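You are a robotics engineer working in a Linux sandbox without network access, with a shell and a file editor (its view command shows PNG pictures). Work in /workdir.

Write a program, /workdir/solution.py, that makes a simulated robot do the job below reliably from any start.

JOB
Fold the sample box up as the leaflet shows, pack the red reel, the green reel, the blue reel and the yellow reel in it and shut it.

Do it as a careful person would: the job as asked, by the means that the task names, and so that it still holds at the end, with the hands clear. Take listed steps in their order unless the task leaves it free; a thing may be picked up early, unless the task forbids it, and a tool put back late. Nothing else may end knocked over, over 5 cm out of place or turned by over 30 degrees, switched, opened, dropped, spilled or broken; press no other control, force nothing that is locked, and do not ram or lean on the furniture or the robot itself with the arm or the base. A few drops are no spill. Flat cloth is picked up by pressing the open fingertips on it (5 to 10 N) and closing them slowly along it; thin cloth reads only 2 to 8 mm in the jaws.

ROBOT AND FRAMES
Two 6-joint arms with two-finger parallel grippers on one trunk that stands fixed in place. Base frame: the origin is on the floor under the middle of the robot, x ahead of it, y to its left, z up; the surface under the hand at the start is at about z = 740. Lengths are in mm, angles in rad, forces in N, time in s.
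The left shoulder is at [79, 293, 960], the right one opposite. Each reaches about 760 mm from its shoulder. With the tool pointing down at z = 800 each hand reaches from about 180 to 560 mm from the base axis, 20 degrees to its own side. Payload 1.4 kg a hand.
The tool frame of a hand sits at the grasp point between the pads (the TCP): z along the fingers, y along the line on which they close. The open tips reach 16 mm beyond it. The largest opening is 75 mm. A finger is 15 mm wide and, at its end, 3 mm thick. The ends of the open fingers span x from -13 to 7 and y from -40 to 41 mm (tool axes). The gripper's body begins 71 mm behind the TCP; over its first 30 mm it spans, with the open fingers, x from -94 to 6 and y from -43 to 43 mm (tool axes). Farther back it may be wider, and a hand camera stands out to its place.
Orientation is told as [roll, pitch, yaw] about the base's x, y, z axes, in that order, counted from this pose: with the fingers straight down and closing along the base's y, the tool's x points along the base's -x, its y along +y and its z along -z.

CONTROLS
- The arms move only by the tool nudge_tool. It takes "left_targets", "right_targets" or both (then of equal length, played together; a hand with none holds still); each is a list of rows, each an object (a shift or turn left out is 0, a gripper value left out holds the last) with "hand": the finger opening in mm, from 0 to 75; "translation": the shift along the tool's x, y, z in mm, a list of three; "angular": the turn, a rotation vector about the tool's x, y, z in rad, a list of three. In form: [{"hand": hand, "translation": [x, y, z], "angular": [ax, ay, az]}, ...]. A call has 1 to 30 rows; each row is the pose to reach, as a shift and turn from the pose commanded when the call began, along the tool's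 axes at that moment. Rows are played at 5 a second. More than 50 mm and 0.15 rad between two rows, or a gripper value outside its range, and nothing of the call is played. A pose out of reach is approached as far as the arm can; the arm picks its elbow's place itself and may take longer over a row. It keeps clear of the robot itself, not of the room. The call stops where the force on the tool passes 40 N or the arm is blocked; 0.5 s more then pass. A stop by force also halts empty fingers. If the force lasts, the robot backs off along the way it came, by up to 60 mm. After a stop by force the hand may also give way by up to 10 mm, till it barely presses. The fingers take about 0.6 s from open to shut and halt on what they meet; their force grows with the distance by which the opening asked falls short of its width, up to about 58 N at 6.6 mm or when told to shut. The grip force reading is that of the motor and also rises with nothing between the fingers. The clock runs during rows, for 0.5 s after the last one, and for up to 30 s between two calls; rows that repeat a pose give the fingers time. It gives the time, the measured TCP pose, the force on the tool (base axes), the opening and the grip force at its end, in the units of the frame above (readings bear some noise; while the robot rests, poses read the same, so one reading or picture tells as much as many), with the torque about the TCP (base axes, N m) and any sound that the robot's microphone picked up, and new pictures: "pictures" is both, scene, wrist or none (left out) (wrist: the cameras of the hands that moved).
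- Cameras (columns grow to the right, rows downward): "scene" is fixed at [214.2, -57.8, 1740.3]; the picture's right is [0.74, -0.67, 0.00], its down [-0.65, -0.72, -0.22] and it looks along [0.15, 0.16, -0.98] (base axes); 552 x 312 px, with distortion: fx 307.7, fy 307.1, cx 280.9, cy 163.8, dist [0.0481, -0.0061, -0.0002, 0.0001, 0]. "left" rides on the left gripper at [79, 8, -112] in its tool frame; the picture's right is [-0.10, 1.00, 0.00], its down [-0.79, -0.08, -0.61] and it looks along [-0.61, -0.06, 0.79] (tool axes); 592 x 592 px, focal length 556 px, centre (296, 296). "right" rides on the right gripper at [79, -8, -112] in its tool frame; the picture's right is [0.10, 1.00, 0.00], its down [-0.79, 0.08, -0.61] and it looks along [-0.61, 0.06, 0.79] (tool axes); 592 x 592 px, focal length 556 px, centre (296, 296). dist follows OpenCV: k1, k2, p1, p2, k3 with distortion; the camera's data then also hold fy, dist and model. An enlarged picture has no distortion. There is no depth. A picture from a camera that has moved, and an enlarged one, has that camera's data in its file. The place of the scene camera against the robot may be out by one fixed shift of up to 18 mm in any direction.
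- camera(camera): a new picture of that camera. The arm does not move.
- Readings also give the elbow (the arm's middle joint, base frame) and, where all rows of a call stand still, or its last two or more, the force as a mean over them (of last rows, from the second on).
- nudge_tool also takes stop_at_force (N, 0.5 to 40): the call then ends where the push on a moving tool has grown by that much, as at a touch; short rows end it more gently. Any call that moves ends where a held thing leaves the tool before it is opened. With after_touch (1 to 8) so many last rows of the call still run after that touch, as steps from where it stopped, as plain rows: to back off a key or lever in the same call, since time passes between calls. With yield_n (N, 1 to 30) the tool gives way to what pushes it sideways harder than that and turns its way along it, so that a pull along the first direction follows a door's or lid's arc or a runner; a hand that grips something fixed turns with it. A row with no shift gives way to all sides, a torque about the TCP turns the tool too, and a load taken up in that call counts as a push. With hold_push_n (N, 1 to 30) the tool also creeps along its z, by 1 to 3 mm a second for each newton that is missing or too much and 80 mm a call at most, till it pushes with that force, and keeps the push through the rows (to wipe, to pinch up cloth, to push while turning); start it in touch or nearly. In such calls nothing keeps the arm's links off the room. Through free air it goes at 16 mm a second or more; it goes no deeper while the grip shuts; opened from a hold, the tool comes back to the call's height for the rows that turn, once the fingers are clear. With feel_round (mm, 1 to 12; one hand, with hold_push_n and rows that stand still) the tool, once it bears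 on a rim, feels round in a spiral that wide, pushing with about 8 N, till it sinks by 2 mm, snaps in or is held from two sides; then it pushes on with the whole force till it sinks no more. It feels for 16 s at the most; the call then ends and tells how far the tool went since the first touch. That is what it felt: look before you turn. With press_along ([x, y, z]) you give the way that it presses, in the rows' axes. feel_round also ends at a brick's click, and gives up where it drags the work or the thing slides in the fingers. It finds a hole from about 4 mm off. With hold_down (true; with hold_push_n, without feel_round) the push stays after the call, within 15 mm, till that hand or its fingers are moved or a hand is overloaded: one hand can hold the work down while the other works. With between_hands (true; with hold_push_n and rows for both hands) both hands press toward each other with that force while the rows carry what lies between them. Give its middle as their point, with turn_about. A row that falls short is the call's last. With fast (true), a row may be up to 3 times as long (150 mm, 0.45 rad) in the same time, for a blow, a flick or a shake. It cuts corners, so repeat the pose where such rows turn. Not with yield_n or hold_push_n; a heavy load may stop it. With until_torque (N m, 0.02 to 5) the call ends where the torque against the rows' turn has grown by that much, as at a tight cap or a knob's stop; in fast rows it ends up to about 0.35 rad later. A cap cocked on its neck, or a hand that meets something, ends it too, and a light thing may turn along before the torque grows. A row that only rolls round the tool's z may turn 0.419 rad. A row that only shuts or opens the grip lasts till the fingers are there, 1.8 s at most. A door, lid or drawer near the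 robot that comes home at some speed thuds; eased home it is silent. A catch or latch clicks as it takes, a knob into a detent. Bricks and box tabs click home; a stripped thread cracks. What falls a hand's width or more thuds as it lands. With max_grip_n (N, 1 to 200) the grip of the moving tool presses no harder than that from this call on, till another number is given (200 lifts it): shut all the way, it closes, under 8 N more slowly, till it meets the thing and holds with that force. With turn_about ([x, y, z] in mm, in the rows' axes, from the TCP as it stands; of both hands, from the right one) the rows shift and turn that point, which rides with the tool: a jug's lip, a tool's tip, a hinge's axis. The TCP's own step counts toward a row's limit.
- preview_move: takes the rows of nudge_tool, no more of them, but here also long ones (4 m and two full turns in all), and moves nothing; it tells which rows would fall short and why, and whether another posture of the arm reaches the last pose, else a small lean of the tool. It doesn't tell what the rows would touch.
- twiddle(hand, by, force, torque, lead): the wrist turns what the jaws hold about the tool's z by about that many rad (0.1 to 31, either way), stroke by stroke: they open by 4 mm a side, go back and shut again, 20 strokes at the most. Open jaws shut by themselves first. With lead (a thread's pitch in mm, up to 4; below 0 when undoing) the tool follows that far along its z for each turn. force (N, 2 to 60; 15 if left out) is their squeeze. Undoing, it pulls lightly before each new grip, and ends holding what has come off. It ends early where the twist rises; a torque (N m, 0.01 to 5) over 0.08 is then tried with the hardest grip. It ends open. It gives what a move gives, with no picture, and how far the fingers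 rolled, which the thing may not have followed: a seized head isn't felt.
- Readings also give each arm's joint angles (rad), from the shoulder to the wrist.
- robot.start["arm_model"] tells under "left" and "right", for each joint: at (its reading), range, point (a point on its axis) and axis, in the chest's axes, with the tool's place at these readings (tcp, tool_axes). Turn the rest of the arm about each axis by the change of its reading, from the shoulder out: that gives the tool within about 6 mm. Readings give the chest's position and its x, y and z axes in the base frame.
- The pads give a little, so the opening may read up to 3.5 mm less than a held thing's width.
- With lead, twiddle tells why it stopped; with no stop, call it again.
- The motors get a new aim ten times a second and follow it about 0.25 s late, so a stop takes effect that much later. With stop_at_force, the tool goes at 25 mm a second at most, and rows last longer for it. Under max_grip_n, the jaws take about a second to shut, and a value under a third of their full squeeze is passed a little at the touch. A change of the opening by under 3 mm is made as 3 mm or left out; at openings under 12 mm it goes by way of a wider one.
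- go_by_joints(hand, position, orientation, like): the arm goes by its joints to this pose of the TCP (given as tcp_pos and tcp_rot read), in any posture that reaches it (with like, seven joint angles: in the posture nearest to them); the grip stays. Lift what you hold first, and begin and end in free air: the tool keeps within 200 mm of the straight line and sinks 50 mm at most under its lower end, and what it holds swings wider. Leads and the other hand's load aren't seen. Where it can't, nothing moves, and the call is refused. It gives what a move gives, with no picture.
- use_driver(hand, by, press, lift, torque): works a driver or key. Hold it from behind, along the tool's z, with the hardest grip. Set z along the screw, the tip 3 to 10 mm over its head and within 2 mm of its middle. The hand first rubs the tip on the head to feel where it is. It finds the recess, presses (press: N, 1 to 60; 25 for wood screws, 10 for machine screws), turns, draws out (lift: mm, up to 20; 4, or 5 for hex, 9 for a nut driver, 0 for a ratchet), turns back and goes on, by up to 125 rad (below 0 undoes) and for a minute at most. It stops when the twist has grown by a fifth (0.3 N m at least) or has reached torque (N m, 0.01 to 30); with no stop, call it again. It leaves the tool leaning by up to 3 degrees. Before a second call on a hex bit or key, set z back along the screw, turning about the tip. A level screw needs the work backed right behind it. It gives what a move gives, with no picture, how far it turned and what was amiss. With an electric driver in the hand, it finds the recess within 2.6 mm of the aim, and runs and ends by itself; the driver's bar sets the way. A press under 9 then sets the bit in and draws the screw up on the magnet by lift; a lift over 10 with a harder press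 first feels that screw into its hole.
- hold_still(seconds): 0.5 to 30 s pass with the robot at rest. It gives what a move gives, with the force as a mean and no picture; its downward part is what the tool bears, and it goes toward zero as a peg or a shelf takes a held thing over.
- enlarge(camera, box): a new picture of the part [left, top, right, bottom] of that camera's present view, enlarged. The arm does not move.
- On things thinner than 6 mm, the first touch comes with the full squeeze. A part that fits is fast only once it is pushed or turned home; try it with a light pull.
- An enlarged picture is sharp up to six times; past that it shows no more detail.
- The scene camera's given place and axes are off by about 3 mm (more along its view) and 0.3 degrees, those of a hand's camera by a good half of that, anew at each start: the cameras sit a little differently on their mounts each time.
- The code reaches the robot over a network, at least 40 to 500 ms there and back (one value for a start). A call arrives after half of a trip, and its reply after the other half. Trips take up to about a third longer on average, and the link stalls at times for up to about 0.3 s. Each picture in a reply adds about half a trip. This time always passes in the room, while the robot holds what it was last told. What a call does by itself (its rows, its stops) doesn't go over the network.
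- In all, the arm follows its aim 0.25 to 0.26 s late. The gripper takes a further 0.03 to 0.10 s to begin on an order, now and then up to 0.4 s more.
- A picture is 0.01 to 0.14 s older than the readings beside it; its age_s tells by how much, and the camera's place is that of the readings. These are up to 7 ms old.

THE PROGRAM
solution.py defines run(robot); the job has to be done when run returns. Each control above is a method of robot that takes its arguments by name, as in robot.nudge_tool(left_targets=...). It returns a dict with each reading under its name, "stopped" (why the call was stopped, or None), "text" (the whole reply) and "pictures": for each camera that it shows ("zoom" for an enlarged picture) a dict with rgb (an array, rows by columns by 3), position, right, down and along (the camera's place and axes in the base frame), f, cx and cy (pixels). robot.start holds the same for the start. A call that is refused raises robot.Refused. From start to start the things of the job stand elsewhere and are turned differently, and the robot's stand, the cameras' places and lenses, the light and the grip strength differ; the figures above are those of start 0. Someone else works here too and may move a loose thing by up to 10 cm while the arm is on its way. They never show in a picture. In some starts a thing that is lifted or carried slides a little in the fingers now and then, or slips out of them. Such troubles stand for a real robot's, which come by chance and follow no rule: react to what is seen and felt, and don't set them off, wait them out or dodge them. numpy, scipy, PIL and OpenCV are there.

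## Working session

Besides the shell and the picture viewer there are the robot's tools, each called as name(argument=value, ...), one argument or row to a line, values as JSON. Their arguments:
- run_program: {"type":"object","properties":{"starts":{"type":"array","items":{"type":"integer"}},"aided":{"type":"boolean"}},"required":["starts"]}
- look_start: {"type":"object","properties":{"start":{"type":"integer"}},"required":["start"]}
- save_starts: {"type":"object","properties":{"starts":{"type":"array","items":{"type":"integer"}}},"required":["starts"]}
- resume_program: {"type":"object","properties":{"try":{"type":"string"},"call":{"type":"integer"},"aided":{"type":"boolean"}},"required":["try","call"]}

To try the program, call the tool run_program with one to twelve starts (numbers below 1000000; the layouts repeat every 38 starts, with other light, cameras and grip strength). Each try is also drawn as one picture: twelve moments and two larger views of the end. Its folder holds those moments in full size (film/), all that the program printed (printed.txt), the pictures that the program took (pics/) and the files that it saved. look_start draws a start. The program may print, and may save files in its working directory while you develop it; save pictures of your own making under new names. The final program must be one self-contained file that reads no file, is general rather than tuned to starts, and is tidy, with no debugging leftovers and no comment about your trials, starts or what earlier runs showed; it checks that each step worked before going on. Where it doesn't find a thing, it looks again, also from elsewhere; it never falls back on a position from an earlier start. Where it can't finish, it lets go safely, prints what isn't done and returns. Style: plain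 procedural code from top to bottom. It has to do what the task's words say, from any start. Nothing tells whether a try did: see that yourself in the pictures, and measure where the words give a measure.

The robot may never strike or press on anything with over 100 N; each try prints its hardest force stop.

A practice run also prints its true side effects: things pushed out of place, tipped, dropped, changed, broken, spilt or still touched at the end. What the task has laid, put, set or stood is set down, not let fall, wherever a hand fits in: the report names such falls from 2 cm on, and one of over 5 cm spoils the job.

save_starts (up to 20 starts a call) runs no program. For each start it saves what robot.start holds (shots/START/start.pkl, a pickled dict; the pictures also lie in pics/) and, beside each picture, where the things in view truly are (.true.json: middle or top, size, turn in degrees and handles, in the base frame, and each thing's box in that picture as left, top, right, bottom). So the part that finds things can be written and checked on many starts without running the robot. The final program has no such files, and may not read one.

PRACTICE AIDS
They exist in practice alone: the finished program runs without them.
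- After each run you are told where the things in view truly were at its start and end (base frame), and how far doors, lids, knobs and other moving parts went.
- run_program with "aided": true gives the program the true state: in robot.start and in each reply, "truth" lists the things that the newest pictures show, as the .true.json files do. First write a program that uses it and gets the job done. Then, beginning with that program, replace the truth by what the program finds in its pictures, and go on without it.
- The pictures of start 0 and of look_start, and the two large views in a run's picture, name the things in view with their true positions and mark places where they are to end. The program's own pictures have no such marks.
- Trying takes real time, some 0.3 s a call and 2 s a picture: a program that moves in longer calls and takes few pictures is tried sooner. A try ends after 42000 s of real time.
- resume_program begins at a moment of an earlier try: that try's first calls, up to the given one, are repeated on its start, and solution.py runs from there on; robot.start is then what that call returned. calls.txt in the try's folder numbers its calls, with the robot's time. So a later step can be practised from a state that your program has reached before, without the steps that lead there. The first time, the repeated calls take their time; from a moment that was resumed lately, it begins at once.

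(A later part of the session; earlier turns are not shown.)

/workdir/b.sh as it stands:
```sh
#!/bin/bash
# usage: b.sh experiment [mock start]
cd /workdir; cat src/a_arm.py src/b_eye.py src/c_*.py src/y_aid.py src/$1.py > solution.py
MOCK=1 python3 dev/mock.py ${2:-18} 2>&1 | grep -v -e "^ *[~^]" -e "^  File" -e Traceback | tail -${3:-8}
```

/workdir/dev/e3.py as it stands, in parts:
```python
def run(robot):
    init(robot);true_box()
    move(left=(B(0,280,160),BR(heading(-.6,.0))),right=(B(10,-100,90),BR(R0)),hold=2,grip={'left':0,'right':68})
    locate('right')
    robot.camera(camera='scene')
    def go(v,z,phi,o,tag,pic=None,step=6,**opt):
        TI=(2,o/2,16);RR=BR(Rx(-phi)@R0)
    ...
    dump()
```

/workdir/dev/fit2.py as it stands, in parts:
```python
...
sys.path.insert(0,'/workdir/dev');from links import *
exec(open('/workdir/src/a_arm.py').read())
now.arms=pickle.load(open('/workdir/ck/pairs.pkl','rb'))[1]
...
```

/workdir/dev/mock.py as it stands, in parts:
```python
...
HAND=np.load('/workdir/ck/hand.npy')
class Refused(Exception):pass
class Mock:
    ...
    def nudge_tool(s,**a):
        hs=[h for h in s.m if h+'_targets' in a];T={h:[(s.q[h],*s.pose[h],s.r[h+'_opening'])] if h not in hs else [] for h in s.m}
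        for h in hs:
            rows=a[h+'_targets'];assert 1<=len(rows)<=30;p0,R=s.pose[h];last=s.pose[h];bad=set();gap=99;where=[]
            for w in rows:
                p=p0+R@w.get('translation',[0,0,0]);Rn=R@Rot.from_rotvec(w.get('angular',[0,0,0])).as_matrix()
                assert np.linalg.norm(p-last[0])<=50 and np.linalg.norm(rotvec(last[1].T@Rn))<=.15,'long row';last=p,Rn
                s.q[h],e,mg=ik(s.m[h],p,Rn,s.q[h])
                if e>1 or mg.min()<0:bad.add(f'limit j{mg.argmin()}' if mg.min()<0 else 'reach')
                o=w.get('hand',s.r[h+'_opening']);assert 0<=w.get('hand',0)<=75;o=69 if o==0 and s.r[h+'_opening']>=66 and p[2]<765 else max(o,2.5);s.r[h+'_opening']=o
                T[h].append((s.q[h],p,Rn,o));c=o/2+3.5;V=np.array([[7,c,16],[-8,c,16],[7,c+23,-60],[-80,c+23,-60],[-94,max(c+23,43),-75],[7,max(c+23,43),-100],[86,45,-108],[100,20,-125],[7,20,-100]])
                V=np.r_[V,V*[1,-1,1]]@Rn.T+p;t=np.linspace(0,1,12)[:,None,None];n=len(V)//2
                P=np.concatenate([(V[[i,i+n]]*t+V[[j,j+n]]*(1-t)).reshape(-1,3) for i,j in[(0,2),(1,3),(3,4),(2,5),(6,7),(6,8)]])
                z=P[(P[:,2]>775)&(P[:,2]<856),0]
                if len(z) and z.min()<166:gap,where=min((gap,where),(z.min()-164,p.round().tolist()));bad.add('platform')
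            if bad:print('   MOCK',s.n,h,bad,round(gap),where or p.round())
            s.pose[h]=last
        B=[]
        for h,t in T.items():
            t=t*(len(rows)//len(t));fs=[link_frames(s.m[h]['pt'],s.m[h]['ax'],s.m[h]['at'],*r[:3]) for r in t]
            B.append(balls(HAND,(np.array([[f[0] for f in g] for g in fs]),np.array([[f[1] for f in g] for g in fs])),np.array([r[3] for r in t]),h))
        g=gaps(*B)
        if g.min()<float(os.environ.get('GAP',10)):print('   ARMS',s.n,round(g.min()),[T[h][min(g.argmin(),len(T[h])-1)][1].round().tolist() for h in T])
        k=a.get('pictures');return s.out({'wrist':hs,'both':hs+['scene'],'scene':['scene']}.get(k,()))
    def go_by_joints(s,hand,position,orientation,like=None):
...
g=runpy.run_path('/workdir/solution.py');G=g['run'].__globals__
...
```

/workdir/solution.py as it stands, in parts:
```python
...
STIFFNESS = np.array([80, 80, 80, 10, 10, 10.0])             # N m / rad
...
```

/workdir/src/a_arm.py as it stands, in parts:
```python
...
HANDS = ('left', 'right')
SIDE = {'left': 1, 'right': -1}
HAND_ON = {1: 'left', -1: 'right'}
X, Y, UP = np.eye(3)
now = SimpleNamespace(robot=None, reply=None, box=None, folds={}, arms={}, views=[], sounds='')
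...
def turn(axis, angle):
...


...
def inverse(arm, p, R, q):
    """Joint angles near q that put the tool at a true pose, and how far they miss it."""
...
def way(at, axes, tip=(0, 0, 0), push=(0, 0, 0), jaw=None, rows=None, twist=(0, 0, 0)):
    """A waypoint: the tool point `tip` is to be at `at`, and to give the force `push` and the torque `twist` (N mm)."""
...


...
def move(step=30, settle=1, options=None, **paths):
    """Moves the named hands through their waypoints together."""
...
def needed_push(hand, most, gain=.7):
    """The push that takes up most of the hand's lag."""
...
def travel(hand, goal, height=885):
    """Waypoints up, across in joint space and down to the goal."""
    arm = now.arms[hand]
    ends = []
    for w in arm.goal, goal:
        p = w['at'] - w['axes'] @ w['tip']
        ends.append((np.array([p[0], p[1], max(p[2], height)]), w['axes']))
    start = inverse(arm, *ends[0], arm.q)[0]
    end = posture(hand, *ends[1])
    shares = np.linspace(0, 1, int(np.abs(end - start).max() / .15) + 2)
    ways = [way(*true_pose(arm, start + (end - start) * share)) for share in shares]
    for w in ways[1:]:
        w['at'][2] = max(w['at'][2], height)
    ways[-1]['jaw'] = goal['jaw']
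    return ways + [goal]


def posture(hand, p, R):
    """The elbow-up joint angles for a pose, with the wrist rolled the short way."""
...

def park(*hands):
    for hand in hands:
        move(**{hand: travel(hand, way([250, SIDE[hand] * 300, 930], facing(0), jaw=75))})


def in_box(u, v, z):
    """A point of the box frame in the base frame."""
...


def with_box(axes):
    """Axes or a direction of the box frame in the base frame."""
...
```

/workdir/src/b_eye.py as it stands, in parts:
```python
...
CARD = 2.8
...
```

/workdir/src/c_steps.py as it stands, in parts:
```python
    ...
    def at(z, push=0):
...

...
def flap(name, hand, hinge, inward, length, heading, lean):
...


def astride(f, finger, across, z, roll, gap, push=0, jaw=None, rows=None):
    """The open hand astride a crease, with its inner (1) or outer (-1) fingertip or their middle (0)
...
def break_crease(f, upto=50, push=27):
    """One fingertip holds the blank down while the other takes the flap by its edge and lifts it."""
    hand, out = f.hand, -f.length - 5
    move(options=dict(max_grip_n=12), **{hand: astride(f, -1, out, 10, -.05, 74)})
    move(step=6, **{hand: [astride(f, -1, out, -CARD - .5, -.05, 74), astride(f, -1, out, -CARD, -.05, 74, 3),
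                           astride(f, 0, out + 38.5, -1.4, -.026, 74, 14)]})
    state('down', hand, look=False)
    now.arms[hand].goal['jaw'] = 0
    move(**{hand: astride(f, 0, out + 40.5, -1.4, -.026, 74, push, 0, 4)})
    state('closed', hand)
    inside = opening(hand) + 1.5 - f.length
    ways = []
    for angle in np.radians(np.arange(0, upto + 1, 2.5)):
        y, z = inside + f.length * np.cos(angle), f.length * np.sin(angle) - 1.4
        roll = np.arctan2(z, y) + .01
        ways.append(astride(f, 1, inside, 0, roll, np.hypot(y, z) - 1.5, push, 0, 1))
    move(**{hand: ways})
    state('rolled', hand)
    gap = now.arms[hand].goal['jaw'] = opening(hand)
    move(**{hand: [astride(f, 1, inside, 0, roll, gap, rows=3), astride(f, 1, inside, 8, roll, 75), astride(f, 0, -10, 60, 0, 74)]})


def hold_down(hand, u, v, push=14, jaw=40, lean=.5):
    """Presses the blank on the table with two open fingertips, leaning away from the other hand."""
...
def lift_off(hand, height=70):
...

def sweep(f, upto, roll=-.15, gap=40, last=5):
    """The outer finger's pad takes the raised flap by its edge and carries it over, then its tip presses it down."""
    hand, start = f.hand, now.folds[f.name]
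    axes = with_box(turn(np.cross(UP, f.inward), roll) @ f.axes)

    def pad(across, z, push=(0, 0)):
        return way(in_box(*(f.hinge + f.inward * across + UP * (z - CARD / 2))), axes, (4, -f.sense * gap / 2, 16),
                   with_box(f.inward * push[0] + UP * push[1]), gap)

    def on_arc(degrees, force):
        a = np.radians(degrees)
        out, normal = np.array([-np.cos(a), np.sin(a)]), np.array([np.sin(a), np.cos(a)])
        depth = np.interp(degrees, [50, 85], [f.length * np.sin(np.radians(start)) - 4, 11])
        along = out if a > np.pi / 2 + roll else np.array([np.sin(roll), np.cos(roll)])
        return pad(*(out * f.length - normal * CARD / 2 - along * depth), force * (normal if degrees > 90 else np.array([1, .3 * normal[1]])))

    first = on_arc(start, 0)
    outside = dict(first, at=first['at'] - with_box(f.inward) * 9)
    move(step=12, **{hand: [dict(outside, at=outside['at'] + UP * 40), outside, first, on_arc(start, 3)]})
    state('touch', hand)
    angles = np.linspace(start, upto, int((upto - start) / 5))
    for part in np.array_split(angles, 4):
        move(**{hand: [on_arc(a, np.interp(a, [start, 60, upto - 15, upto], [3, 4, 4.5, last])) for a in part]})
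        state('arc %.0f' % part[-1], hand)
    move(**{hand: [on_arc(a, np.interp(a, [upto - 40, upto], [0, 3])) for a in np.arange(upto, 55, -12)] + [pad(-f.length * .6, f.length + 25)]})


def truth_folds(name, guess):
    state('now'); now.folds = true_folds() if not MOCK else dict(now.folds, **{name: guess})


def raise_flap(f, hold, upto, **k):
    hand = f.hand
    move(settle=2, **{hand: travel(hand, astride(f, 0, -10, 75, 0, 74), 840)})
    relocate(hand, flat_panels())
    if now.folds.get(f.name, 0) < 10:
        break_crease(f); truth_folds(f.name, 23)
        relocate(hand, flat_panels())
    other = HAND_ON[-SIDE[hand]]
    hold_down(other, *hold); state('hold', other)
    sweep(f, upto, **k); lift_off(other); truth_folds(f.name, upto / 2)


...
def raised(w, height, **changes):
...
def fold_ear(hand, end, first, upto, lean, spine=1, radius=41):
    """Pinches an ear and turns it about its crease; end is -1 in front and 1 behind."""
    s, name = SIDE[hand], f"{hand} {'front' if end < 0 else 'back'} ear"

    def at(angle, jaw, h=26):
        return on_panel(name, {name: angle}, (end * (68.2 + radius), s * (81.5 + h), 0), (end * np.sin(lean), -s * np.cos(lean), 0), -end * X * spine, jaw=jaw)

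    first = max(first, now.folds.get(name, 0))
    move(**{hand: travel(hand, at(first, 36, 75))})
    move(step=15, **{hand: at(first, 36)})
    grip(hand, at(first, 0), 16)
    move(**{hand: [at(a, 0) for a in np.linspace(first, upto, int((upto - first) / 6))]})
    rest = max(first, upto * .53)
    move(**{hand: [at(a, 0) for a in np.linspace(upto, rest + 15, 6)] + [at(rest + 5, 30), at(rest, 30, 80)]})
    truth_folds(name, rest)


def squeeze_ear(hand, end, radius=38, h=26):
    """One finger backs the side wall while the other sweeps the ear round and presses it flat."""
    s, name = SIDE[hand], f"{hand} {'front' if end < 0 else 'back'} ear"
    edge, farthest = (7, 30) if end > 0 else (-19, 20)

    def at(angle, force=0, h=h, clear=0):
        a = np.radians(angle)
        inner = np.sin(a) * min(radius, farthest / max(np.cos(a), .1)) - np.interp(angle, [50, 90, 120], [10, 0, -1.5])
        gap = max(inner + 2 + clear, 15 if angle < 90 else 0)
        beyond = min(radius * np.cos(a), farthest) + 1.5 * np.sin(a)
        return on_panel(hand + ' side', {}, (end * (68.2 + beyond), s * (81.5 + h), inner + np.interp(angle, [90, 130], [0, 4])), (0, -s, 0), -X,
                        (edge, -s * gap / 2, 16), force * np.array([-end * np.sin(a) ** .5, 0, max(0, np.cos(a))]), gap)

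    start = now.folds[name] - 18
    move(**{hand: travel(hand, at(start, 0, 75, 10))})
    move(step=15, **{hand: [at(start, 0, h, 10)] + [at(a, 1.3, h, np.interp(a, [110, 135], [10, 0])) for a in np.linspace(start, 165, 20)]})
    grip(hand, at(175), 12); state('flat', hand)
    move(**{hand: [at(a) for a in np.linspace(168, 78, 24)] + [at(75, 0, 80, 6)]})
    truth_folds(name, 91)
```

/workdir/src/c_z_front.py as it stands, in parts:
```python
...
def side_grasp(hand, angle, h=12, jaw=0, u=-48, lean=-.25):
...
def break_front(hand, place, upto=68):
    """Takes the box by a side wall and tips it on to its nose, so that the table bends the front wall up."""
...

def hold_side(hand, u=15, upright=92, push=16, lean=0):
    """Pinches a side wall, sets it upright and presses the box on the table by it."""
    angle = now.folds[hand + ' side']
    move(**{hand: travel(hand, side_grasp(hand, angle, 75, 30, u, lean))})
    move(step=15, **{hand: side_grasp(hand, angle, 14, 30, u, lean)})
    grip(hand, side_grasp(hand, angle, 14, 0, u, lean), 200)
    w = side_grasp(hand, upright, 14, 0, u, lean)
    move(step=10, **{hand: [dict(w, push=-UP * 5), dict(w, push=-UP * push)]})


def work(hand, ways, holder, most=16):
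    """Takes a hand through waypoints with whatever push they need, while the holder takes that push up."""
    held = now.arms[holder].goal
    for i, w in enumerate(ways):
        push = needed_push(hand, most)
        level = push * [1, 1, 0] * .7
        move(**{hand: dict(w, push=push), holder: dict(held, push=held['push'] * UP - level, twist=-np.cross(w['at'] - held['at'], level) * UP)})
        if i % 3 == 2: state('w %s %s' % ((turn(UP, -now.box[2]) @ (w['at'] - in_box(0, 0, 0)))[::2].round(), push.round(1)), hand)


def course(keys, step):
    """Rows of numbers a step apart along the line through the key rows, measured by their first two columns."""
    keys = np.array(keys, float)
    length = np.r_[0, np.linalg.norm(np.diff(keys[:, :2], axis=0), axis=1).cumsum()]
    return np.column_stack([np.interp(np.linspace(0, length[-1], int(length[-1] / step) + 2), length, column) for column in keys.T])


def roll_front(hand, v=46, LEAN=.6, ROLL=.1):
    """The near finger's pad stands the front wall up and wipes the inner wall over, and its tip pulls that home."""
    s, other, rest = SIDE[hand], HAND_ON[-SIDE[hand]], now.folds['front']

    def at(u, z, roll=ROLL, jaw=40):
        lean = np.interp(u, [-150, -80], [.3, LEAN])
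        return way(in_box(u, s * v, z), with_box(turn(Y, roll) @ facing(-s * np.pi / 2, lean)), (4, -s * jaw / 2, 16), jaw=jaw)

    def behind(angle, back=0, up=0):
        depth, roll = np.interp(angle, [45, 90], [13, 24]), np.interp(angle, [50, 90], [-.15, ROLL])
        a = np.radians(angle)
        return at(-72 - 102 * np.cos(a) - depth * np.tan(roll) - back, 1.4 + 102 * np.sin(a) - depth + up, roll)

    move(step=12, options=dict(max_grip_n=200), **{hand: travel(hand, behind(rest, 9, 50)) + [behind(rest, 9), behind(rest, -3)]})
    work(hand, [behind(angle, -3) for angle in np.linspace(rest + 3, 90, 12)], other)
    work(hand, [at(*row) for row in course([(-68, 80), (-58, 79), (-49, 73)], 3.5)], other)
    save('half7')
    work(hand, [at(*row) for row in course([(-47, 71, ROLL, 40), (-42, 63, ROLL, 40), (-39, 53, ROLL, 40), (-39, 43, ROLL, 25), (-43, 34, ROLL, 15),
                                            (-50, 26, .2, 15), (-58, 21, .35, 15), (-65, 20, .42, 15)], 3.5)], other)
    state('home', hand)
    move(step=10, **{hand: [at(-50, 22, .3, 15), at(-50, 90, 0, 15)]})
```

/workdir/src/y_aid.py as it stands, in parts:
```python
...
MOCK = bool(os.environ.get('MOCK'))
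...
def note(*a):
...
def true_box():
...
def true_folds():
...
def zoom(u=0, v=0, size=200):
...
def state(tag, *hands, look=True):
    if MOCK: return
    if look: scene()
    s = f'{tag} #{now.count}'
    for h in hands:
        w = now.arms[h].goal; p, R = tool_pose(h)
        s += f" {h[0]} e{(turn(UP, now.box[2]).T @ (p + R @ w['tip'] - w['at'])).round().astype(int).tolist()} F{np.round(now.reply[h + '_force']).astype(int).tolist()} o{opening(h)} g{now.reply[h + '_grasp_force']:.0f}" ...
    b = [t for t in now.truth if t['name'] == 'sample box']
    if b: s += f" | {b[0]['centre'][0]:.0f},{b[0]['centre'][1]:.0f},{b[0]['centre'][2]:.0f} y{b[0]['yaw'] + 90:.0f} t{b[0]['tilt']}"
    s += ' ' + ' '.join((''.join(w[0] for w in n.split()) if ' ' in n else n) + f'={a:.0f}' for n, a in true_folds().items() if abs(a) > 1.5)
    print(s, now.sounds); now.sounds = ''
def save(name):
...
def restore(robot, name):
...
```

```bash
cd /workdir; python3 - <<'EOF'
s=open('src/c_steps.py').read()
a=s.index('def sweep(');b=s.index('def truth_folds')
s=s[:a]+'''def work(hand, ways, holder, most=16, every=3):
    """Takes a hand through waypoints with whatever push they need, while the holder takes that push up."""
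    held = now.arms[holder].goal
    for i, w in enumerate(ways):
        push = needed_push(hand, most)
        level = push * [1, 1, 0] * .7
        move(**{hand: dict(w, push=push), holder: dict(held, push=held['push'] * UP - level, twist=-np.cross(w['at'] - held['at'], level) * UP)})
        if (len(ways) - 1 - i) % every == 0: state('w %s %s' % ((turn(UP, -now.box[2]) @ (w['at'] - in_box(0, 0, 0))).round(), push.round(1)), hand)


def ease_off(hand, ways, holder):
    """Takes a hand back through waypoints while its push dies away."""
    push, held = now.arms[hand].goal['push'], now.arms[holder].goal
    move(**{hand: [dict(w, push=push * max(0, 1 - 2 * i / len(ways))) for i, w in enumerate(ways, 1)],
            holder: dict(held, push=held['push'] * UP, twist=np.zeros(3), rows=len(ways) // 2)})


def sweep(f, upto, holder, roll=-.15, gap=32):
    """The outer finger's pad takes the raised flap by its edge and carries it over, then its tip presses it down."""
    hand, start = f.hand, now.folds[f.name]
    axes = with_box(turn(np.cross(UP, f.inward), roll) @ f.axes)

    def pad(across, z):
        return way(in_box(*(f.hinge + f.inward * across + UP * (z - CARD / 2))), axes, (4, -f.sense * gap / 2, 16), jaw=gap)

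    def on_arc(degrees):
        a = np.radians(degrees)
        out, normal = np.array([-np.cos(a), np.sin(a)]), np.array([np.sin(a), np.cos(a)])
        depth = np.interp(degrees, [50, 85], [min(f.length * np.sin(np.radians(start)) - 4, 12), 11])
        along = out if a > np.pi / 2 + roll else np.array([np.sin(roll), np.cos(roll)])
        return pad(*(out * f.length - normal * CARD / 2 - along * depth))

    first = on_arc(start)
    outside = dict(first, at=first['at'] - with_box(f.inward) * 9)
    move(step=12, **{hand: [raised(outside, 40), outside, first, dict(first, push=with_box(f.inward) * 1.5)]})
    work(hand, [on_arc(a) for a in np.r_[np.linspace(start + 4, upto, int((upto - start) / 6)), upto, upto]], holder, every=8)
    ease_off(hand, [on_arc(a) for a in np.arange(upto, 55, -8)] + [pad(-f.length * .6, f.length + 25)], holder)


'''+s[b:]
s=s.replace("sweep(f, upto, **k)","sweep(f, upto, other, **k)")
open('src/c_steps.py','w').write(s)
s=open('src/c_z_front.py').read()
a=s.index('def work(');b=s.index('def course')
s=s[:a]+s[b:]
s=s.replace("LEAN=.6,","LEAN=.68,").replace("u=15, upright","u=20, upright")
s=s.replace("def course(",'''def let_side_go(hand, u=20):
    move(**{hand: [side_grasp(hand, 90, 14, 0, u, 0), side_grasp(hand, 88, 14, 30, u, 0), side_grasp(hand, 88, 75, 30, u, 0)]})


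def course(''')
open('src/c_z_front.py','w').write(s)
EOF
cat src/e2.py src/e3.py; cat > src/e2.py <<'EOF'
def run(robot):
    restore(robot, 'cal7'); now.table_edge = 120
    for hand in HANDS:
        s = SIDE[hand]; u = np.clip(350 - now.box[0], 10, 45)
        raise_flap(flap(hand + ' side', hand, (u, 81.5 * s), (0, -s), 46.6, 0, .2), (u - 10, -45 * s), 160)
        park(*HANDS)
    save('sides7')
    for hand in HANDS:
        other = HAND_ON[-SIDE[hand]]
        hold_down(other, -5, 47 * SIDE[other], 12)
        fold_ear(hand, -1, 0, 66, 0, -1, 46); squeeze_ear(hand, -1); fold_ear(hand, 1, 0, 60, 0); squeeze_ear(hand, 1)
        lift_off(other); park(*HANDS)
    save('ears7')
EOF
GAP=28 ./b.sh e2 7 30
```

```text
def run(robot):
    restore(robot, 'b_left_side'); park('right')
    raise_flap(flap('left side', 'left', (10, 81.5), (0, -1), 46.6, 0, .15), (10, -48), 143, last=9)
    park('left')
    raise_flap(flap('right side', 'right', (10, -81.5), (0, 1), 46.6, 0, .22), (10, 48), 143, last=9)
    park('right', 'left'); zoom(); save('sides')
def run(robot):
    restore(robot, 'sides7')
    for hand in 'right', 'left':
        other = HAND_ON[-SIDE[hand]]
        hold_down(other, -5, 52 * SIDE[other], 12)
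        fold_ear(hand, -1, 0, 66, 0, -1, 46); squeeze_ear(hand, -1)
        fold_ear(hand, 1, 0, 60, 0); squeeze_ear(hand, 1)
        lift_off(other); park(*HANDS)
    zoom(); save('ears7')
    now.table_edge = 306 - 205
    held = break_front('left'); zoom()
    save('front7')
   ARMS 6 16 [[349.0, 74.0, 827.0], [340.0, -62.0, 890.0]]
   ARMS 7 22 [[349.0, 74.0, 827.0], [332.0, -67.0, 756.0]]
   ARMS 25 28 [[349.0, 25.0, 794.0], [294.0, -106.0, 725.0]]
   ARMS 26 25 [[350.0, 21.0, 792.0], [294.0, -107.0, 725.0]]
   ARMS 27 22 [[348.0, 20.0, 789.0], [295.0, -107.0, 725.0]]
   ARMS 28 19 [[348.0, 18.0, 786.0], [296.0, -108.0, 725.0]]
   ARMS 29 15 [[348.0, 16.0, 782.0], [296.0, -108.0, 725.0]]
   ARMS 30 11 [[348.0, 14.0, 779.0], [296.0, -108.0, 725.0]]
   ARMS 31 11 [[348.0, 14.0, 779.0], [296.0, -108.0, 725.0]]
   ARMS 32 11 [[348.0, 14.0, 779.0], [296.0, -108.0, 725.0]]
   ARMS 33 11 [[348.0, 14.0, 778.0], [295.0, -107.0, 725.0]]
   ARMS 43 27 [[332.0, 29.0, 812.0], [348.0, -113.0, 826.0]]
   ARMS 44 18 [[331.0, 29.0, 755.0], [348.0, -113.0, 826.0]]
   ARMS 63 26 [[295.0, 76.0, 719.0], [348.0, -63.0, 791.0]]
   ARMS 64 24 [[295.0, 76.0, 719.0], [347.0, -60.0, 789.0]]
   ARMS 65 22 [[295.0, 77.0, 719.0], [347.0, -58.0, 786.0]]
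   ARMS 66 20 [[295.0, 77.0, 719.0], [347.0, -56.0, 782.0]]
   ARMS 67 19 [[295.0, 77.0, 719.0], [347.0, -54.0, 779.0]]
   ARMS 68 19 [[295.0, 77.0, 719.0], [347.0, -54.0, 779.0]]
   ARMS 69 19 [[295.0, 77.0, 719.0], [347.0, -54.0, 779.0]]
   ARMS 70 20 [[295.0, 76.0, 719.0], [348.0, -54.0, 778.0]]
   ARMS 79 26 [[208.0, 33.0, 790.0], [266.0, -103.0, 732.0]]
   ARMS 80 27 [[208.0, 33.0, 791.0], [266.0, -103.0, 732.0]]
   ARMS 84 27 [[229.0, 49.0, 792.0], [266.0, -103.0, 732.0]]
   ARMS 88 21 [[396.0, 32.0, 799.0], [266.0, -103.0, 732.0]]
   ARMS 89 21 [[396.0, 32.0, 799.0], [266.0, -103.0, 732.0]]
   ARMS 111 20 [[266.0, 71.0, 727.0], [397.0, -71.0, 797.0]]
   ARMS 112 20 [[266.0, 71.0, 727.0], [397.0, -71.0, 797.0]]
mock ok 120 calls
```

```bash
cd /workdir; cat >> src/y_aid.py <<'EOF'
if MOCK:
    needed_push = lambda hand, most, gain=.7: np.zeros(3)
    if os.environ.get('NOPUSH'): STIFFNESS = STIFFNESS * 1000
EOF
cat > gap.sh <<'EOF'
#!/bin/bash
# least arm gaps, commanded and actual, and other flags
cd /workdir; for n in "" 1; do NOPUSH=$n GAP=${3:-25} ./b.sh $1 ${2:-7} 400 > /tmp/gap.txt; echo "nopush=$n: $(grep ARMS /tmp/gap.txt | awk '{printf "%s:%s ",$2,$3}')"; [ -z "$n" ] && grep -v ARMS /tmp/gap.txt | tail -${4:-8}; done
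EOF
chmod +x gap.sh; ./gap.sh e2 7; for r in 062_start7 063_start7 050_start7 043_start7; do cp runs/$r/solution.py solution.py; echo 'STIFFNESS = STIFFNESS * 1000' >> solution.py;  echo $r; tail -12 solution.py | grep restore; done
```

```text
nopush=: 6:16 7:22 26:21 27:18 28:14 29:10 30:6 31:6 32:6 33:6 44:18 64:24 65:22 66:21 67:20 68:20 69:20 70:20 88:21 89:21 111:20 112:20 
mock ok 120 calls
nopush=1: 6:16 7:22 16:24 17:22 18:18 19:15 20:13 21:12 22:11 23:12 24:8 25:4 26:0 27:0 28:1 29:4 30:2 31:2 32:2 33:1 44:18 53:21 54:17 55:13 56:10 57:8 58:6 59:5 60:6 61:8 62:4 63:1 64:-1 65:-2 66:0 67:3 68:3 69:3 70:0 77:24 79:9 80:15 82:15 83:22 84:9 88:18 89:18 100:21 101:25 102:10 103:12 105:10 106:19 107:4 111:17 112:17 116:24 
062_start7
    restore(robot, 'held7'); now.box = true_box()
063_start7
    restore(robot, 'front7')
050_start7
    restore(robot, 'sides7')
043_start7
```

```bash
cd /workdir; cp ck/held7.pkl /tmp/held7.pkl; for r in 062_start7 063_start7 050_start7 043_start7; do for n in 1 1000; do cp runs/$r/solution.py solution.py; echo "
STIFFNESS = STIFFNESS * $n
needed_push = lambda hand, most, gain=.7: np.zeros(3)" >> solution.py;  echo $r $n $(MOCK=1 GAP=22 python3 dev/mock.py 7 2>&1 | grep ARMS | awk '{printf "%s:%s ",$2,$3}'); done; done; grep -h "TEXT\|Trouble" runs/050_start7/printed.txt runs/043_start7/printed.txt | cut -c1-250
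```

```text
062_start7 1
062_start7 1000 39:21 40:21 43:17 44:17
063_start7 1
063_start7 1000 43:20 44:19 45:19 46:19 47:19
050_start7 1
050_start7 1000 10:18 14:11 15:11
043_start7 1 49:10 50:16 65:17
043_start7 1000 47:21 48:10 49:0 50:0 63:21 64:10 65:0 66:1
```

```bash
cd /workdir; python3 - <<'EOF'
s=open('src/c_steps.py').read()
s=s.replace('''def sweep(f, upto, holder, roll=-.15, gap=32):''','''def sweep(f, upto, holder, gap=32):''')
s=s.replace('''    axes = with_box(turn(np.cross(UP, f.inward), roll) @ f.axes)

    def pad(across, z):
''','''
    def pad(across, z, roll):
        axes = with_box(turn(np.cross(UP, f.inward), roll) @ f.axes)
''')
s=s.replace('''        a = np.radians(degrees)
        out, normal''','''        a, roll = np.radians(degrees), np.interp(degrees, [70, 135], [-.15, -.48])
        out, normal''')
s=s.replace("- along * depth))","- along * depth), roll)").replace("f.length + 25)], holder)","f.length + 25, -.15)], holder)")
s=s.replace("    other = HAND_ON[-SIDE[hand]]\n    hold_down(other, *hold)","    other = HAND_ON[-SIDE[hand]]\n    move(**{hand: astride(f, 0, -35, 70, -.15, 74)})\n    hold_down(other, *hold)")
open('src/c_steps.py','w').write(s)
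EOF
cat > src/e2.py <<'EOF'
def run(robot):
    restore(robot, 'cal7'); now.table_edge = 120
    for hand in HANDS:
        s = SIDE[hand]; u = np.clip(350 - now.box[0], 10, 45)
        raise_flap(flap(hand + ' side', hand, (u, 81.5 * s), (0, -s), 46.6, 0, .2), (u - 10, -46 * s), 160)
        park(*HANDS)
    save('sides7')
    for hand in HANDS:
        other = HAND_ON[-SIDE[hand]]
        hold_down(other, 28, 48 * SIDE[other], 12, 26)
        fold_ear(hand, -1, 0, 66, 0, -1, 46); squeeze_ear(hand, -1)
        lift_off(other, 20); w = now.arms[other].goal
        w = dict(w, at=in_box(-10, 48 * SIDE[other], 2))
        move(step=12, **{other: [raised(w, 20), w, dict(w, push=-UP * 12)]})
        fold_ear(hand, 1, 0, 60, 0); squeeze_ear(hand, 1)
        lift_off(other); park(*HANDS)
    save('ears7')
EOF
./gap.sh e2 7 20
```

```text
nopush=: 88:18 113:16 
mock ok 126 calls
nopush=1: 28:18 29:15 30:13 31:12 32:12 33:12 34:12 66:14 67:14 68:14 69:15 70:15 71:15 72:15 81:12 82:14 84:14 86:6 88:18 104:16 105:16 106:13 107:14 109:6 111:0 113:16 117:20 118:20 
```

```bash
cd /workdir; NOPUSH=1 GAP=13 ./b.sh e2 7 100 | tail -6; for v in "38, 48 * SIDE[other], 12, 20" "38, 44 * SIDE[other], 12, 20, .6" "-10, 44 * SIDE[other], 12, 20, .6"; do sed "s/28, 48 \* SIDE\[other\], 12, 26/$v/" src/e2.py > src/e7.py; ./gap.sh e7 7 14 | tail -1; done
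```

```text
   ARMS 34 12 [[351.0, 17.0, 777.0], [332.0, -69.0, 756.0]]
   ARMS 81 12 [[212.0, 30.0, 791.0], [330.0, -71.0, 756.0]]
   ARMS 86 6 [[231.0, 49.0, 792.0], [330.0, -71.0, 756.0]]
   ARMS 109 6 [[329.0, 33.0, 755.0], [237.0, -94.0, 790.0]]
   ARMS 111 0 [[329.0, 33.0, 755.0], [235.0, -90.0, 793.0]]
mock ok 126 calls
nopush=1: 30:13 31:12 32:12 33:12 34:12 67:14 84:12 86:6 109:5 111:0 
nopush=1: 30:13 31:12 32:12 33:12 34:12 67:14 109:13 111:9 
nopush=1: 30:13 31:12 32:12 33:12 34:12 67:14 92:13 93:13 106:14 
```

```bash
cd /workdir; cat > src/e2.py <<'EOF'
def run(robot):
    restore(robot, 'cal7'); now.table_edge = 120
    for hand in HANDS:
        s = SIDE[hand]; u = np.clip(350 - now.box[0], 10, 45)
        raise_flap(flap(hand + ' side', hand, (u, 81.5 * s), (0, -s), 46.6, 0, .2), (u - 10, -46 * s), 160)
        park(*HANDS)
    save('sides7')
    for hand in HANDS:
        other = HAND_ON[-SIDE[hand]]
        hold_down(other, -10, 44 * SIDE[other], 12, 30, .6)
        fold_ear(hand, -1, 0, 66, 0, -1, 46); squeeze_ear(hand, -1); fold_ear(hand, 1, 0, 60, 0); squeeze_ear(hand, 1)
        lift_off(other); park(*HANDS)
    save('ears7')
    break_front('left', 378); state('put'); now.box = true_box()
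    hold_side('left'); state('held', 'left'); now.box = true_box(); save('held7')
    roll_front('right'); state('off')
    let_side_go('left'); state('free'); park(*HANDS); zoom()
    save('rolled7')
EOF
python3 - <<'EOF'
s=open('/workdir/src/c_z_front.py').read()
s=s.replace("np.linspace(rest + 3, 90, 12)], other)","np.linspace(rest + 3, 90, 12)], other, every=20)").replace("(-49, 73)], 3.5)], other)","(-49, 73)], 3.5)], other, every=20)")
open('/workdir/src/c_z_front.py','w').write(s)
s=open('/workdir/src/y_aid.py').read()
s=s.replace("""    s += ' ' + ' '.join((''.join(w[0] for w in n.split()) if ' ' in n else n) + f'={a:.0f}' for n, a in true_folds().items() if abs(a) > 1.5)""","""    seen = vars(now).setdefault('shown', {}); new = {n: a for n, a in true_folds().items() if abs(a - seen.get(n, 0)) > 1.5}; seen.update(new)
    s += ' ' + ' '.join((''.join(w[0] for w in n.split()) if ' ' in n else n) + f'={a:.0f}' for n, a in sorted(new.items()))""")
s=s.replace("now.folds = true_folds() if","now.folds = dict(now.folds, **true_folds()) if")
open('/workdir/src/y_aid.py','w').write(s)
s=open('/workdir/src/c_steps.py').read()
s=s.replace("now.folds = true_folds() if","now.folds = dict(now.folds, **true_folds()) if").replace("    state('down', hand, look=False)\n","").replace("    state('closed', hand)\n","").replace("; state('flat', hand)","").replace("; state('hold', other)","")
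s=s.replace("upto / 2)","upto * .59 - 7)")
open('/workdir/src/c_steps.py','w').write(s)
EOF
./gap.sh e2 7 14; ./b.sh e2 7
```

```text
nopush=: 
   room left 118 -0.004 [223.  18. 769.] [0.92 0.38 2.21 0.54 1.55 2.06]
    m=Mock(int(sys.argv[1]));g['run'](m);print('mock ok',m.n,'calls')
    fold_ear(hand, -1, 0, 66, 0, -1, 46); squeeze_ear(hand, -1); fold_ear(hand, 1, 0, 60, 0); squeeze_ear(hand, 1)
    move(**{hand: [at(a, 0) for a in np.linspace(first, upto, int((upto - first) / 6))]})
    raise Trouble(f'the {hand} hand cannot reach {min(plan, key=lambda row: row.room).goal["at"].round()}')
<run_path>.Trouble: the left hand cannot reach [223.  18. 769.]
nopush=1: 30:13 31:12 32:12 33:12 34:12 67:14 
   room left 118 -0.004 [223.  18. 769.] [0.92 0.38 2.21 0.54 1.55 2.06]
    m=Mock(int(sys.argv[1]));g['run'](m);print('mock ok',m.n,'calls')
    fold_ear(hand, -1, 0, 66, 0, -1, 46); squeeze_ear(hand, -1); fold_ear(hand, 1, 0, 60, 0); squeeze_ear(hand, 1)
    move(**{hand: [at(a, 0) for a in np.linspace(first, upto, int((upto - first) / 6))]})
    raise Trouble(f'the {hand} hand cannot reach {min(plan, key=lambda row: row.room).goal["at"].round()}')
<run_path>.Trouble: the left hand cannot reach [223.  18. 769.]
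```

```bash
cd /workdir; python3 - <<'EOF'
s=open('/workdir/src/a_arm.py').read()
s=s.replace('''def park(*hands):''','''def in_reach(hand, w, margin=.04):
    arm, p = now.arms[hand], w['at'] - w['axes'] @ w['tip']
    q, miss = inverse(arm, p, w['axes'], posture(hand, p, w['axes']))
    q = q - arm.error[:6]
    return miss < 1 and np.minimum(q - arm.limits[:, 0], arm.limits[:, 1] - q).min() > margin


def park(*hands):''')
open('/workdir/src/a_arm.py','w').write(s)
s=open('/workdir/src/c_steps.py').read()
s=s.replace('''    first = max(first, now.folds.get(name, 0))
''','''    first = max(first, now.folds.get(name, 0))
    while upto > 45 and not in_reach(hand, at(upto, 0)):
        upto -= 2
    note(name, upto)
''')
open('/workdir/src/c_steps.py','w').write(s)
EOF
./gap.sh e2 7 14; ./b.sh e2 7
```

```text
nopush=: 
mock ok 181 calls
nopush=1: 30:13 31:12 32:12 33:12 34:12 67:14 81:-2 82:7 84:11 86:9 102:13 104:-4 105:4 107:11 109:8 
mock ok 181 calls
```

```bash
cd /workdir; python3 - <<'EOF'
s=open('dev/mock.py').read()
s=s.replace("for h in T])\n","for h in T],near(B,g.argmin()))\n")
s=s.replace("class Refused","""def near(B,k):
    (a,ra),(b,rb)=B;d=np.linalg.norm(a[k][:,None]-b[k],axis=2)-ra[:,None]-rb;i,j=np.unravel_index(d.argmin(),d.shape);H=np.r_[HAND,HAND[HAND[:,1]==1]]
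    return [(int(H[n,0]),*H[n,2:5].round().astype(int).tolist()) for n in(i,j)],a[k][i].round().tolist()
class Refused""")
open('dev/mock.py','w').write(s)
EOF
NOPUSH=1 GAP=10 ./b.sh e2 7 100
```

```text
   ARMS 81 -2 [[198.0, 38.0, 787.0], [291.0, -69.0, 756.0]] ([(3, -2, 66, -69), (3, -84, 65, -62)], [233.0, -15.0, 857.0])
   ARMS 82 7 [[204.0, 31.0, 789.0], [291.0, -69.0, 756.0]] ([(3, -2, 66, -69), (3, -84, 65, -62)], [245.0, -11.0, 859.0])
   ARMS 86 9 [[235.0, 42.0, 792.0], [291.0, -69.0, 756.0]] ([(3, -2, 66, -69), (3, -84, 65, -62)], [236.0, -6.0, 863.0])
   ARMS 104 -4 [[291.0, 31.0, 754.0], [198.0, -74.0, 788.0]] ([(3, -84, 65, -62), (3, -2, 66, -69)], [236.0, -17.0, 852.0])
   ARMS 105 4 [[291.0, 31.0, 754.0], [203.0, -69.0, 789.0]] ([(3, -84, 65, -62), (3, -2, 66, -69)], [236.0, -17.0, 852.0])
   ARMS 109 8 [[291.0, 31.0, 754.0], [238.0, -83.0, 792.0]] ([(3, -84, 65, -62), (3, -2, 66, -69)], [236.0, -17.0, 852.0])
mock ok 181 calls
```

```bash
cd /workdir; cat > src/e7.py <<'EOF'
def run(robot):
    restore(robot, 'sides7'); now.count = 0
    now.box = np.array(eval(os.environ['B'])); now.folds = {'left side': 87, 'right side': 87}
    U, V, J, L = eval(os.environ['P'])
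    for hand in HANDS:
        other = HAND_ON[-SIDE[hand]]
        hold_down(other, U, V * SIDE[other], 12, J, L)
        fold_ear(hand, -1, 0, 66, 0, -1, 46); squeeze_ear(hand, -1); fold_ear(hand, 1, 0, 60, 0); squeeze_ear(hand, 1)
        lift_off(other); park(*HANDS)
EOF
for B in 345,0,0; do for P in -10,44,20,.6 10,44,20,.6 25,44,20,.6 40,44,16,.6 10,40,20,.7; do echo $P $(B=$B P=$P ./gap.sh e7 7 16 | tail -1); done; done
```

```text
-10,44,20,.6 nopush=1: 5:-1 6:8 8:12 10:10 26:13 28:-3 29:4 31:12 33:9
10,44,20,.6 nopush=1: 5:-2 6:1 8:10 9:9 10:2 14:8 15:8 26:12 27:11 28:-3 29:-2 31:9 32:7 33:1 37:8 38:8
25,44,20,.6 nopush=1: 3:15 4:14 5:0 6:2 8:10 9:9 10:6 14:8 15:8 26:8 27:7 28:-1 29:0 31:2 32:10 33:6 37:3 38:3 40:15
40,44,16,.6 nopush=1: 3:16 4:15 5:5 6:6 8:3 10:-1 14:5 15:7 26:12 27:11 28:4 29:4 31:-4 33:-6 37:0 38:1
10,40,20,.7 nopush=1: 5:5 6:8 8:14 10:12 14:12 15:10 28:1 29:3 31:13 32:13 33:7 37:8 38:6
```

```bash
cd /workdir; cat >> src/c_steps.py <<'EOF'


def fold_ears(hand):
    other = HAND_ON[-SIDE[hand]]
    hold_down(other, 140, 30 * SIDE[other], 12, 50, .4)
    fold_ear(hand, -1, 0, 66, 0, -1, 46); squeeze_ear(hand, -1)
    lift_off(other); park(hand)
    hold_down(other, -15, 44 * SIDE[other], 12, 30, .6)
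    fold_ear(hand, 1, 0, 60, 0); squeeze_ear(hand, 1)
    lift_off(other); park(*HANDS)
EOF
cat > src/e7.py <<'EOF'
def run(robot):
    restore(robot, 'sides7'); now.count = 0
    now.box = np.array(eval(os.environ['B'])); now.folds = {'left side': 87, 'right side': 87}
    for hand in HANDS: fold_ears(hand)
EOF
for B in 345,0,0 307,-21,0 345,50,0 345,-50,0; do B=$B ./gap.sh e7 7 16; done
python3 - <<'EOF'
s=open('/workdir/src/e2.py').read()
a=s.index("        other = HAND_ON");b=s.index("    save('ears7')")
open('/workdir/src/e2.py','w').write(s[:a]+"        fold_ears(hand)\n"+s[b:])
EOF
./b.sh e2 7
```

```text
nopush=: 
mock ok 54 calls
nopush=1: 
nopush=: 
mock ok 54 calls
nopush=1: 
nopush=: 
   room right 42 -0.048 [454. -36. 885.] [0.54 1.17 0.38 1.58 1.49 0.49]
    m=Mock(int(sys.argv[1]));g['run'](m);print('mock ok',m.n,'calls')
    for hand in HANDS: fold_ears(hand)
    fold_ear(hand, 1, 0, 60, 0); squeeze_ear(hand, 1)
    move(**{hand: travel(hand, at(first, 36, 75))})
    raise Trouble(f'the {hand} hand cannot reach {min(plan, key=lambda row: row.room).goal["at"].round()}')
<run_path>.Trouble: the right hand cannot reach [454. -36. 885.]
nopush=1: 
nopush=: 
   room left 6 0.033 [258.  -9. 770.] [0.89 0.5  2.02 0.61 1.54 2.03]
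   room left 15 -0.059 [454.  36. 885.] [0.54 1.17 0.39 1.6  1.53 0.52]
    m=Mock(int(sys.argv[1]));g['run'](m);print('mock ok',m.n,'calls')
    for hand in HANDS: fold_ears(hand)
    fold_ear(hand, 1, 0, 60, 0); squeeze_ear(hand, 1)
    move(**{hand: travel(hand, at(first, 36, 75))})
    raise Trouble(f'the {hand} hand cannot reach {min(plan, key=lambda row: row.room).goal["at"].round()}')
<run_path>.Trouble: the left hand cannot reach [454.  36. 885.]
nopush=1: 
mock ok 189 calls
```

```bash
cd /workdir; python3 - <<'EOF'
s=open('/workdir/src/a_arm.py').read()
s=s.replace('''    start = inverse(arm, *ends[0], arm.q)[0]
    end = posture(hand, *ends[1])
''','''    lowest, highest = (arm.limits + [.04, -.04]).T + arm.error[:6]
    start, end = np.clip([inverse(arm, *ends[0], arm.q)[0], posture(hand, *ends[1])], lowest, highest)
''')
open('/workdir/src/a_arm.py','w').write(s)
EOF
for B in 345,50,0 345,-50,0; do B=$B ./gap.sh e7 7 16; done; ./b.sh e2 7
```

```text
nopush=: 
   room right 42 0.012 [470. -27. 885.] [0.54 1.18 0.35 1.52 1.49 0.49]
   room right 47 -0.002 [451. -21. 885.] [0.58 1.14 0.38 1.54 1.5  0.14]
    m=Mock(int(sys.argv[1]));g['run'](m);print('mock ok',m.n,'calls')
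    for hand in HANDS: fold_ears(hand)
    fold_ear(hand, 1, 0, 60, 0); squeeze_ear(hand, 1)
    move(**{hand: travel(hand, at(start, 0, 75, 10))})
    raise Trouble(f'the {hand} hand cannot reach {min(plan, key=lambda row: row.room).goal["at"].round()}')
<run_path>.Trouble: the right hand cannot reach [451. -21. 885.]
nopush=1: 
nopush=: 
   room left 19 0.039 [448.  14. 822.] [0.61 1.26 0.39 1.5  1.54 0.05]
   room left 20 -0.006 [452.  20. 885.] [0.58 1.13 0.38 1.54 1.54 0.17]
    m=Mock(int(sys.argv[1]));g['run'](m);print('mock ok',m.n,'calls')
    for hand in HANDS: fold_ears(hand)
    fold_ear(hand, 1, 0, 60, 0); squeeze_ear(hand, 1)
    move(**{hand: travel(hand, at(start, 0, 75, 10))})
    raise Trouble(f'the {hand} hand cannot reach {min(plan, key=lambda row: row.room).goal["at"].round()}')
<run_path>.Trouble: the left hand cannot reach [452.  20. 885.]
nopush=1: 
mock ok 189 calls
```

resume_program(
  try="043_start7",
  call=37,
  aided=true,
)

```text
start 7: the program crashed; ended at 376 s after 135 calls; force stops 0; side effects: sample box back is still touched; sample box lid is still touched; picture: runs/064_start7/film.png
truly, at the start (base frame, mm): sample box middle [306.0, -21.0, 741.0], turned -90.0 degrees; reel middle [336.0, 304.0, 754.0], turned 93.0 degrees; sample box inside top [307.0, -21.0, 743.0], turned -90.0 degrees; reel middle [246.0, 299.0, 754.0], turned 93.0 degrees; reel middle [303.0, -382.0, 754.0], turned -19.0 degrees; reel middle [332.0, -297.0, 754.0], turned -19.0 degrees; sample box left side middle [305.0, 85.0, 741.0], turned to -0.0 degrees (shut 90.0, open 0.0); sample box right back ear middle [401.0, -126.0, 741.0], turned to 0.0 degrees (shut 90.0, open 0.0); sample box right side middle [306.0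, -126.0, 741.0], turned to -0.0 degrees (shut 90.0, open 0.0); sample box left back ear middle [400.0, 85.0, 741.0], turned to 0.0 degrees (shut 90.0, open 0.0); sample box left front ear middle [207.0, 84.0, 741.0], turned to -0.0 degrees (shut 90.0, open 0.0); sample box back wall middle [401.0, -20.0, 741.0], turned to -0.0 degrees (shut 90.0, open 0.0); sample box right lid wing middle [495.0, -115.0, 741.0], turned to 0.0 degrees (shut 90.0, open 0.0); sample box right front ear middle [209.0, -127.0, 741.0], turned to -0.0 degrees (shut 90.0, open 0.0); sample box front wall middle [210.0, -21.0, 741.0], turned to -0.0 degrees (shut 90.0, open 0.0); second sample tray middle [318.0, -340.0, 746.0], turned -19.0 degrees
truly, at the end (base frame, mm): sample box middle [306.0, -22.0, 742.0], turned -89.0 degrees; sample box inside top [308.0, -22.0, 743.0], turned -89.0 degrees; reel middle [246.0, 299.0, 754.0], turned 93.0 degrees; reel middle [303.0, -382.0, 754.0], turned -19.0 degrees; reel middle [332.0, -297.0, 754.0], turned -19.0 degrees; sample box back wall middle [402.0, -20.0, 741.0], turned to -0.0 degrees (shut 90.0, open 0.0); sample box lid middle [492.0, -19.0, 741.0], turned to 0.0 degrees (shut 90.0, open 0.0); sample box left back ear middle [371.0, 36.0, 768.0], turned to 94.6 degrees (shut 90.0, open 0.0); sample box left lid wing middle [494.0, 76.0, 742.0], turned to 0.1 degrees (shut 90.0, open 0.0); sample box right front ear middle [215.0, -124.0, 763.0], turned to -30.4 degrees (shut 90.0, open 0.0); sample box wall top middle [183.0, -24.0, 742.0], turned to 1.3 degrees (shut 90.0, open 0.0); sample box front wall middle [210.0, -24.0, 742.0], turned to 0.1 degrees (shut 90.0, open 0.0); sample box inner wall middle [156.0, -25.0,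 742.0], turned to 0.1 degrees (shut 90.0, open 0.0); sample box right side middle [308.0, -107.0, 765.0], turned to 80.9 degrees (shut 90.0, open 0.0); sample box right back ear middle [399.0, -119.0, 763.0], turned to -30.8 degrees (shut 90.0, open 0.0); sample box left side middle [305.0, 61.0, 766.0], turned to 85.3 degrees (shut 90.0, open 0.0)
truly, parts that move: sample box left side turns from 90 (shut) to 0 (open) degrees: -0 at the start, -0 to 149 on the way, 85.3 at the end; sample box right back ear turns from 90 (shut) to 0 (open) degrees: 0 at the start, -58.2 to 0 on the way, -30.8 at the end; sample box right side turns from 90 (shut) to 0 (open) degrees: -0 at the start, -0 to 155.2 on the way, 80.9 at the end; sample box left back ear turns from 90 (shut) to 0 (open) degrees: 0 at the start, -35.9 to 172 on the way, 94.6 at the end; sample box left front ear turns from 90 (shut) to 0 (open) degrees: -0 at the start, -36 to 172 on the way, 93.9 at the end; sample box back wall turns from 90 (shut) to 0 (open) degrees: -0 at the start, -0.1 to 0.1 on the way, -0 at the end; sample box right lid wing turns from 90 (shut) to 0 (open) degrees: 0 at the start, 0 to 0.1 on the way, 0.1 at the end; sample box right front ear turns from 90 (shut) to 0 (open) degrees: -0 at the start, -58.3 to -0 on the way, -30.4 at the end
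  . match left 164 169
  . box [310.8 -22.9] 0.2
rolled #44 l e[-6,5,0] F[-2,2,28] o58.1 g8 | 306,-20,741 y0 t0 ls=49 
now #46 | 306,-20,742 y0 t0 ls=22 
  . match left 105 108
  . box [309.8 -22.2] 0.2
w [ 40. 122.   9.] [-0.1 -1.4 -0.1] #53 l e[3,1,-2] F[0,2,-2] o33.4 g0 | 306,-20,741 y0 t0  
w [40. 93. 35.] [-1.1 -3.7 -0.7] #62 l e[0,0,2] F[2,4,-1] o33.8 g1 | 306,-20,741 y0 t0 ls=74 
w [40. 63. 32.] [ 0.4 -3.2 -0.4] #71 l e[-3,0,1] F[-1,2,3] o33.4 g2 | 306,-20,741 y0 t0 ls=116 
w [40. 49. 15.] [  4.   -7.1 -10.9] #80 l e[-2,-1,4] F[-6,9,13] o33.4 g0 | 306,-20,741 y0 t0 lbe=-36 lfe=-36 ls=149 
now #83 | 306,-20,742 y0 t0 lbe=-18 lfe=-18 ls=86 
  . match right 170 171
  . box [309.5 -22.8] -0.2
rolled #92 r e[-8,-2,0] F[-1,-3,28] o59.7 g8 | 306,-21,741 y0 t0 rs=50 
now #94 | 306,-21,742 y0 t0 rs=22 
  . match right 105 107
  . box [306.5 -23.6] -0.0
w [  40. -122.    9.] [ 0.   1.6 -0.5] #101 r e[1,-1,-2] F[0,-1,-3] o33.1 g1 | 306,-21,741 y0 t0  
w [ 40. -93.  35.] [-1.   3.4  0.7] #110 r e[0,1,2] F[2,-2,-2] o33.4 g2 | 306,-21,741 y0 t0 rs=76 
w [ 40. -63.  32.] [-0.4  3.6 -2.7] #119 r e[0,5,1] F[1,-2,5] o33.1 g0 | 306,-21,741 y0 t0 rs=121 
w [ 40. -49.  15.] [  1.9   5.2 -14. ] #128 r e[1,6,3] F[-2,-5,14] o32.7 g0 | 306,-21,741 y0 t0 rbe=-58 rfe=-58 rs=155 
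now #131 | 306,-21,742 y0 t0 rbe=-31 rs=88 
CHECKPOINT sides7 call 133
  . left front ear 64
now #141 | 306,-21,742 y0 t0 lfe=31 
now #146 | 306,-23,742 y1 t0 lfe=94 
  . left back ear 60
now #156 | 306,-22,741 y1 t0 lbe=29 rs=85 
now #161 | 306,-22,741 y1 t0 lbe=95 
  . right front ear 66
now #172 | 306,-22,742 y1 t0 rs=81 
Traceback (most recent call last):
  File "solution.py", line 881, in run
    fold_ears(hand)
    ~~~~~~~~~^^^^^^
  File "solution.py", line 719, in fold_ears
    fold_ear(hand, -1, 0, 66, 0, -1, 46); squeeze_ear(hand, -1)
                                          ~~~~~~~~~~~^^^^^^^^^^
  File "solution.py", line 708, in squeeze_ear
    start = now.folds[name] - 18
            ~~~~~~~~~^^^^^^
KeyError: 'right front ear'
```

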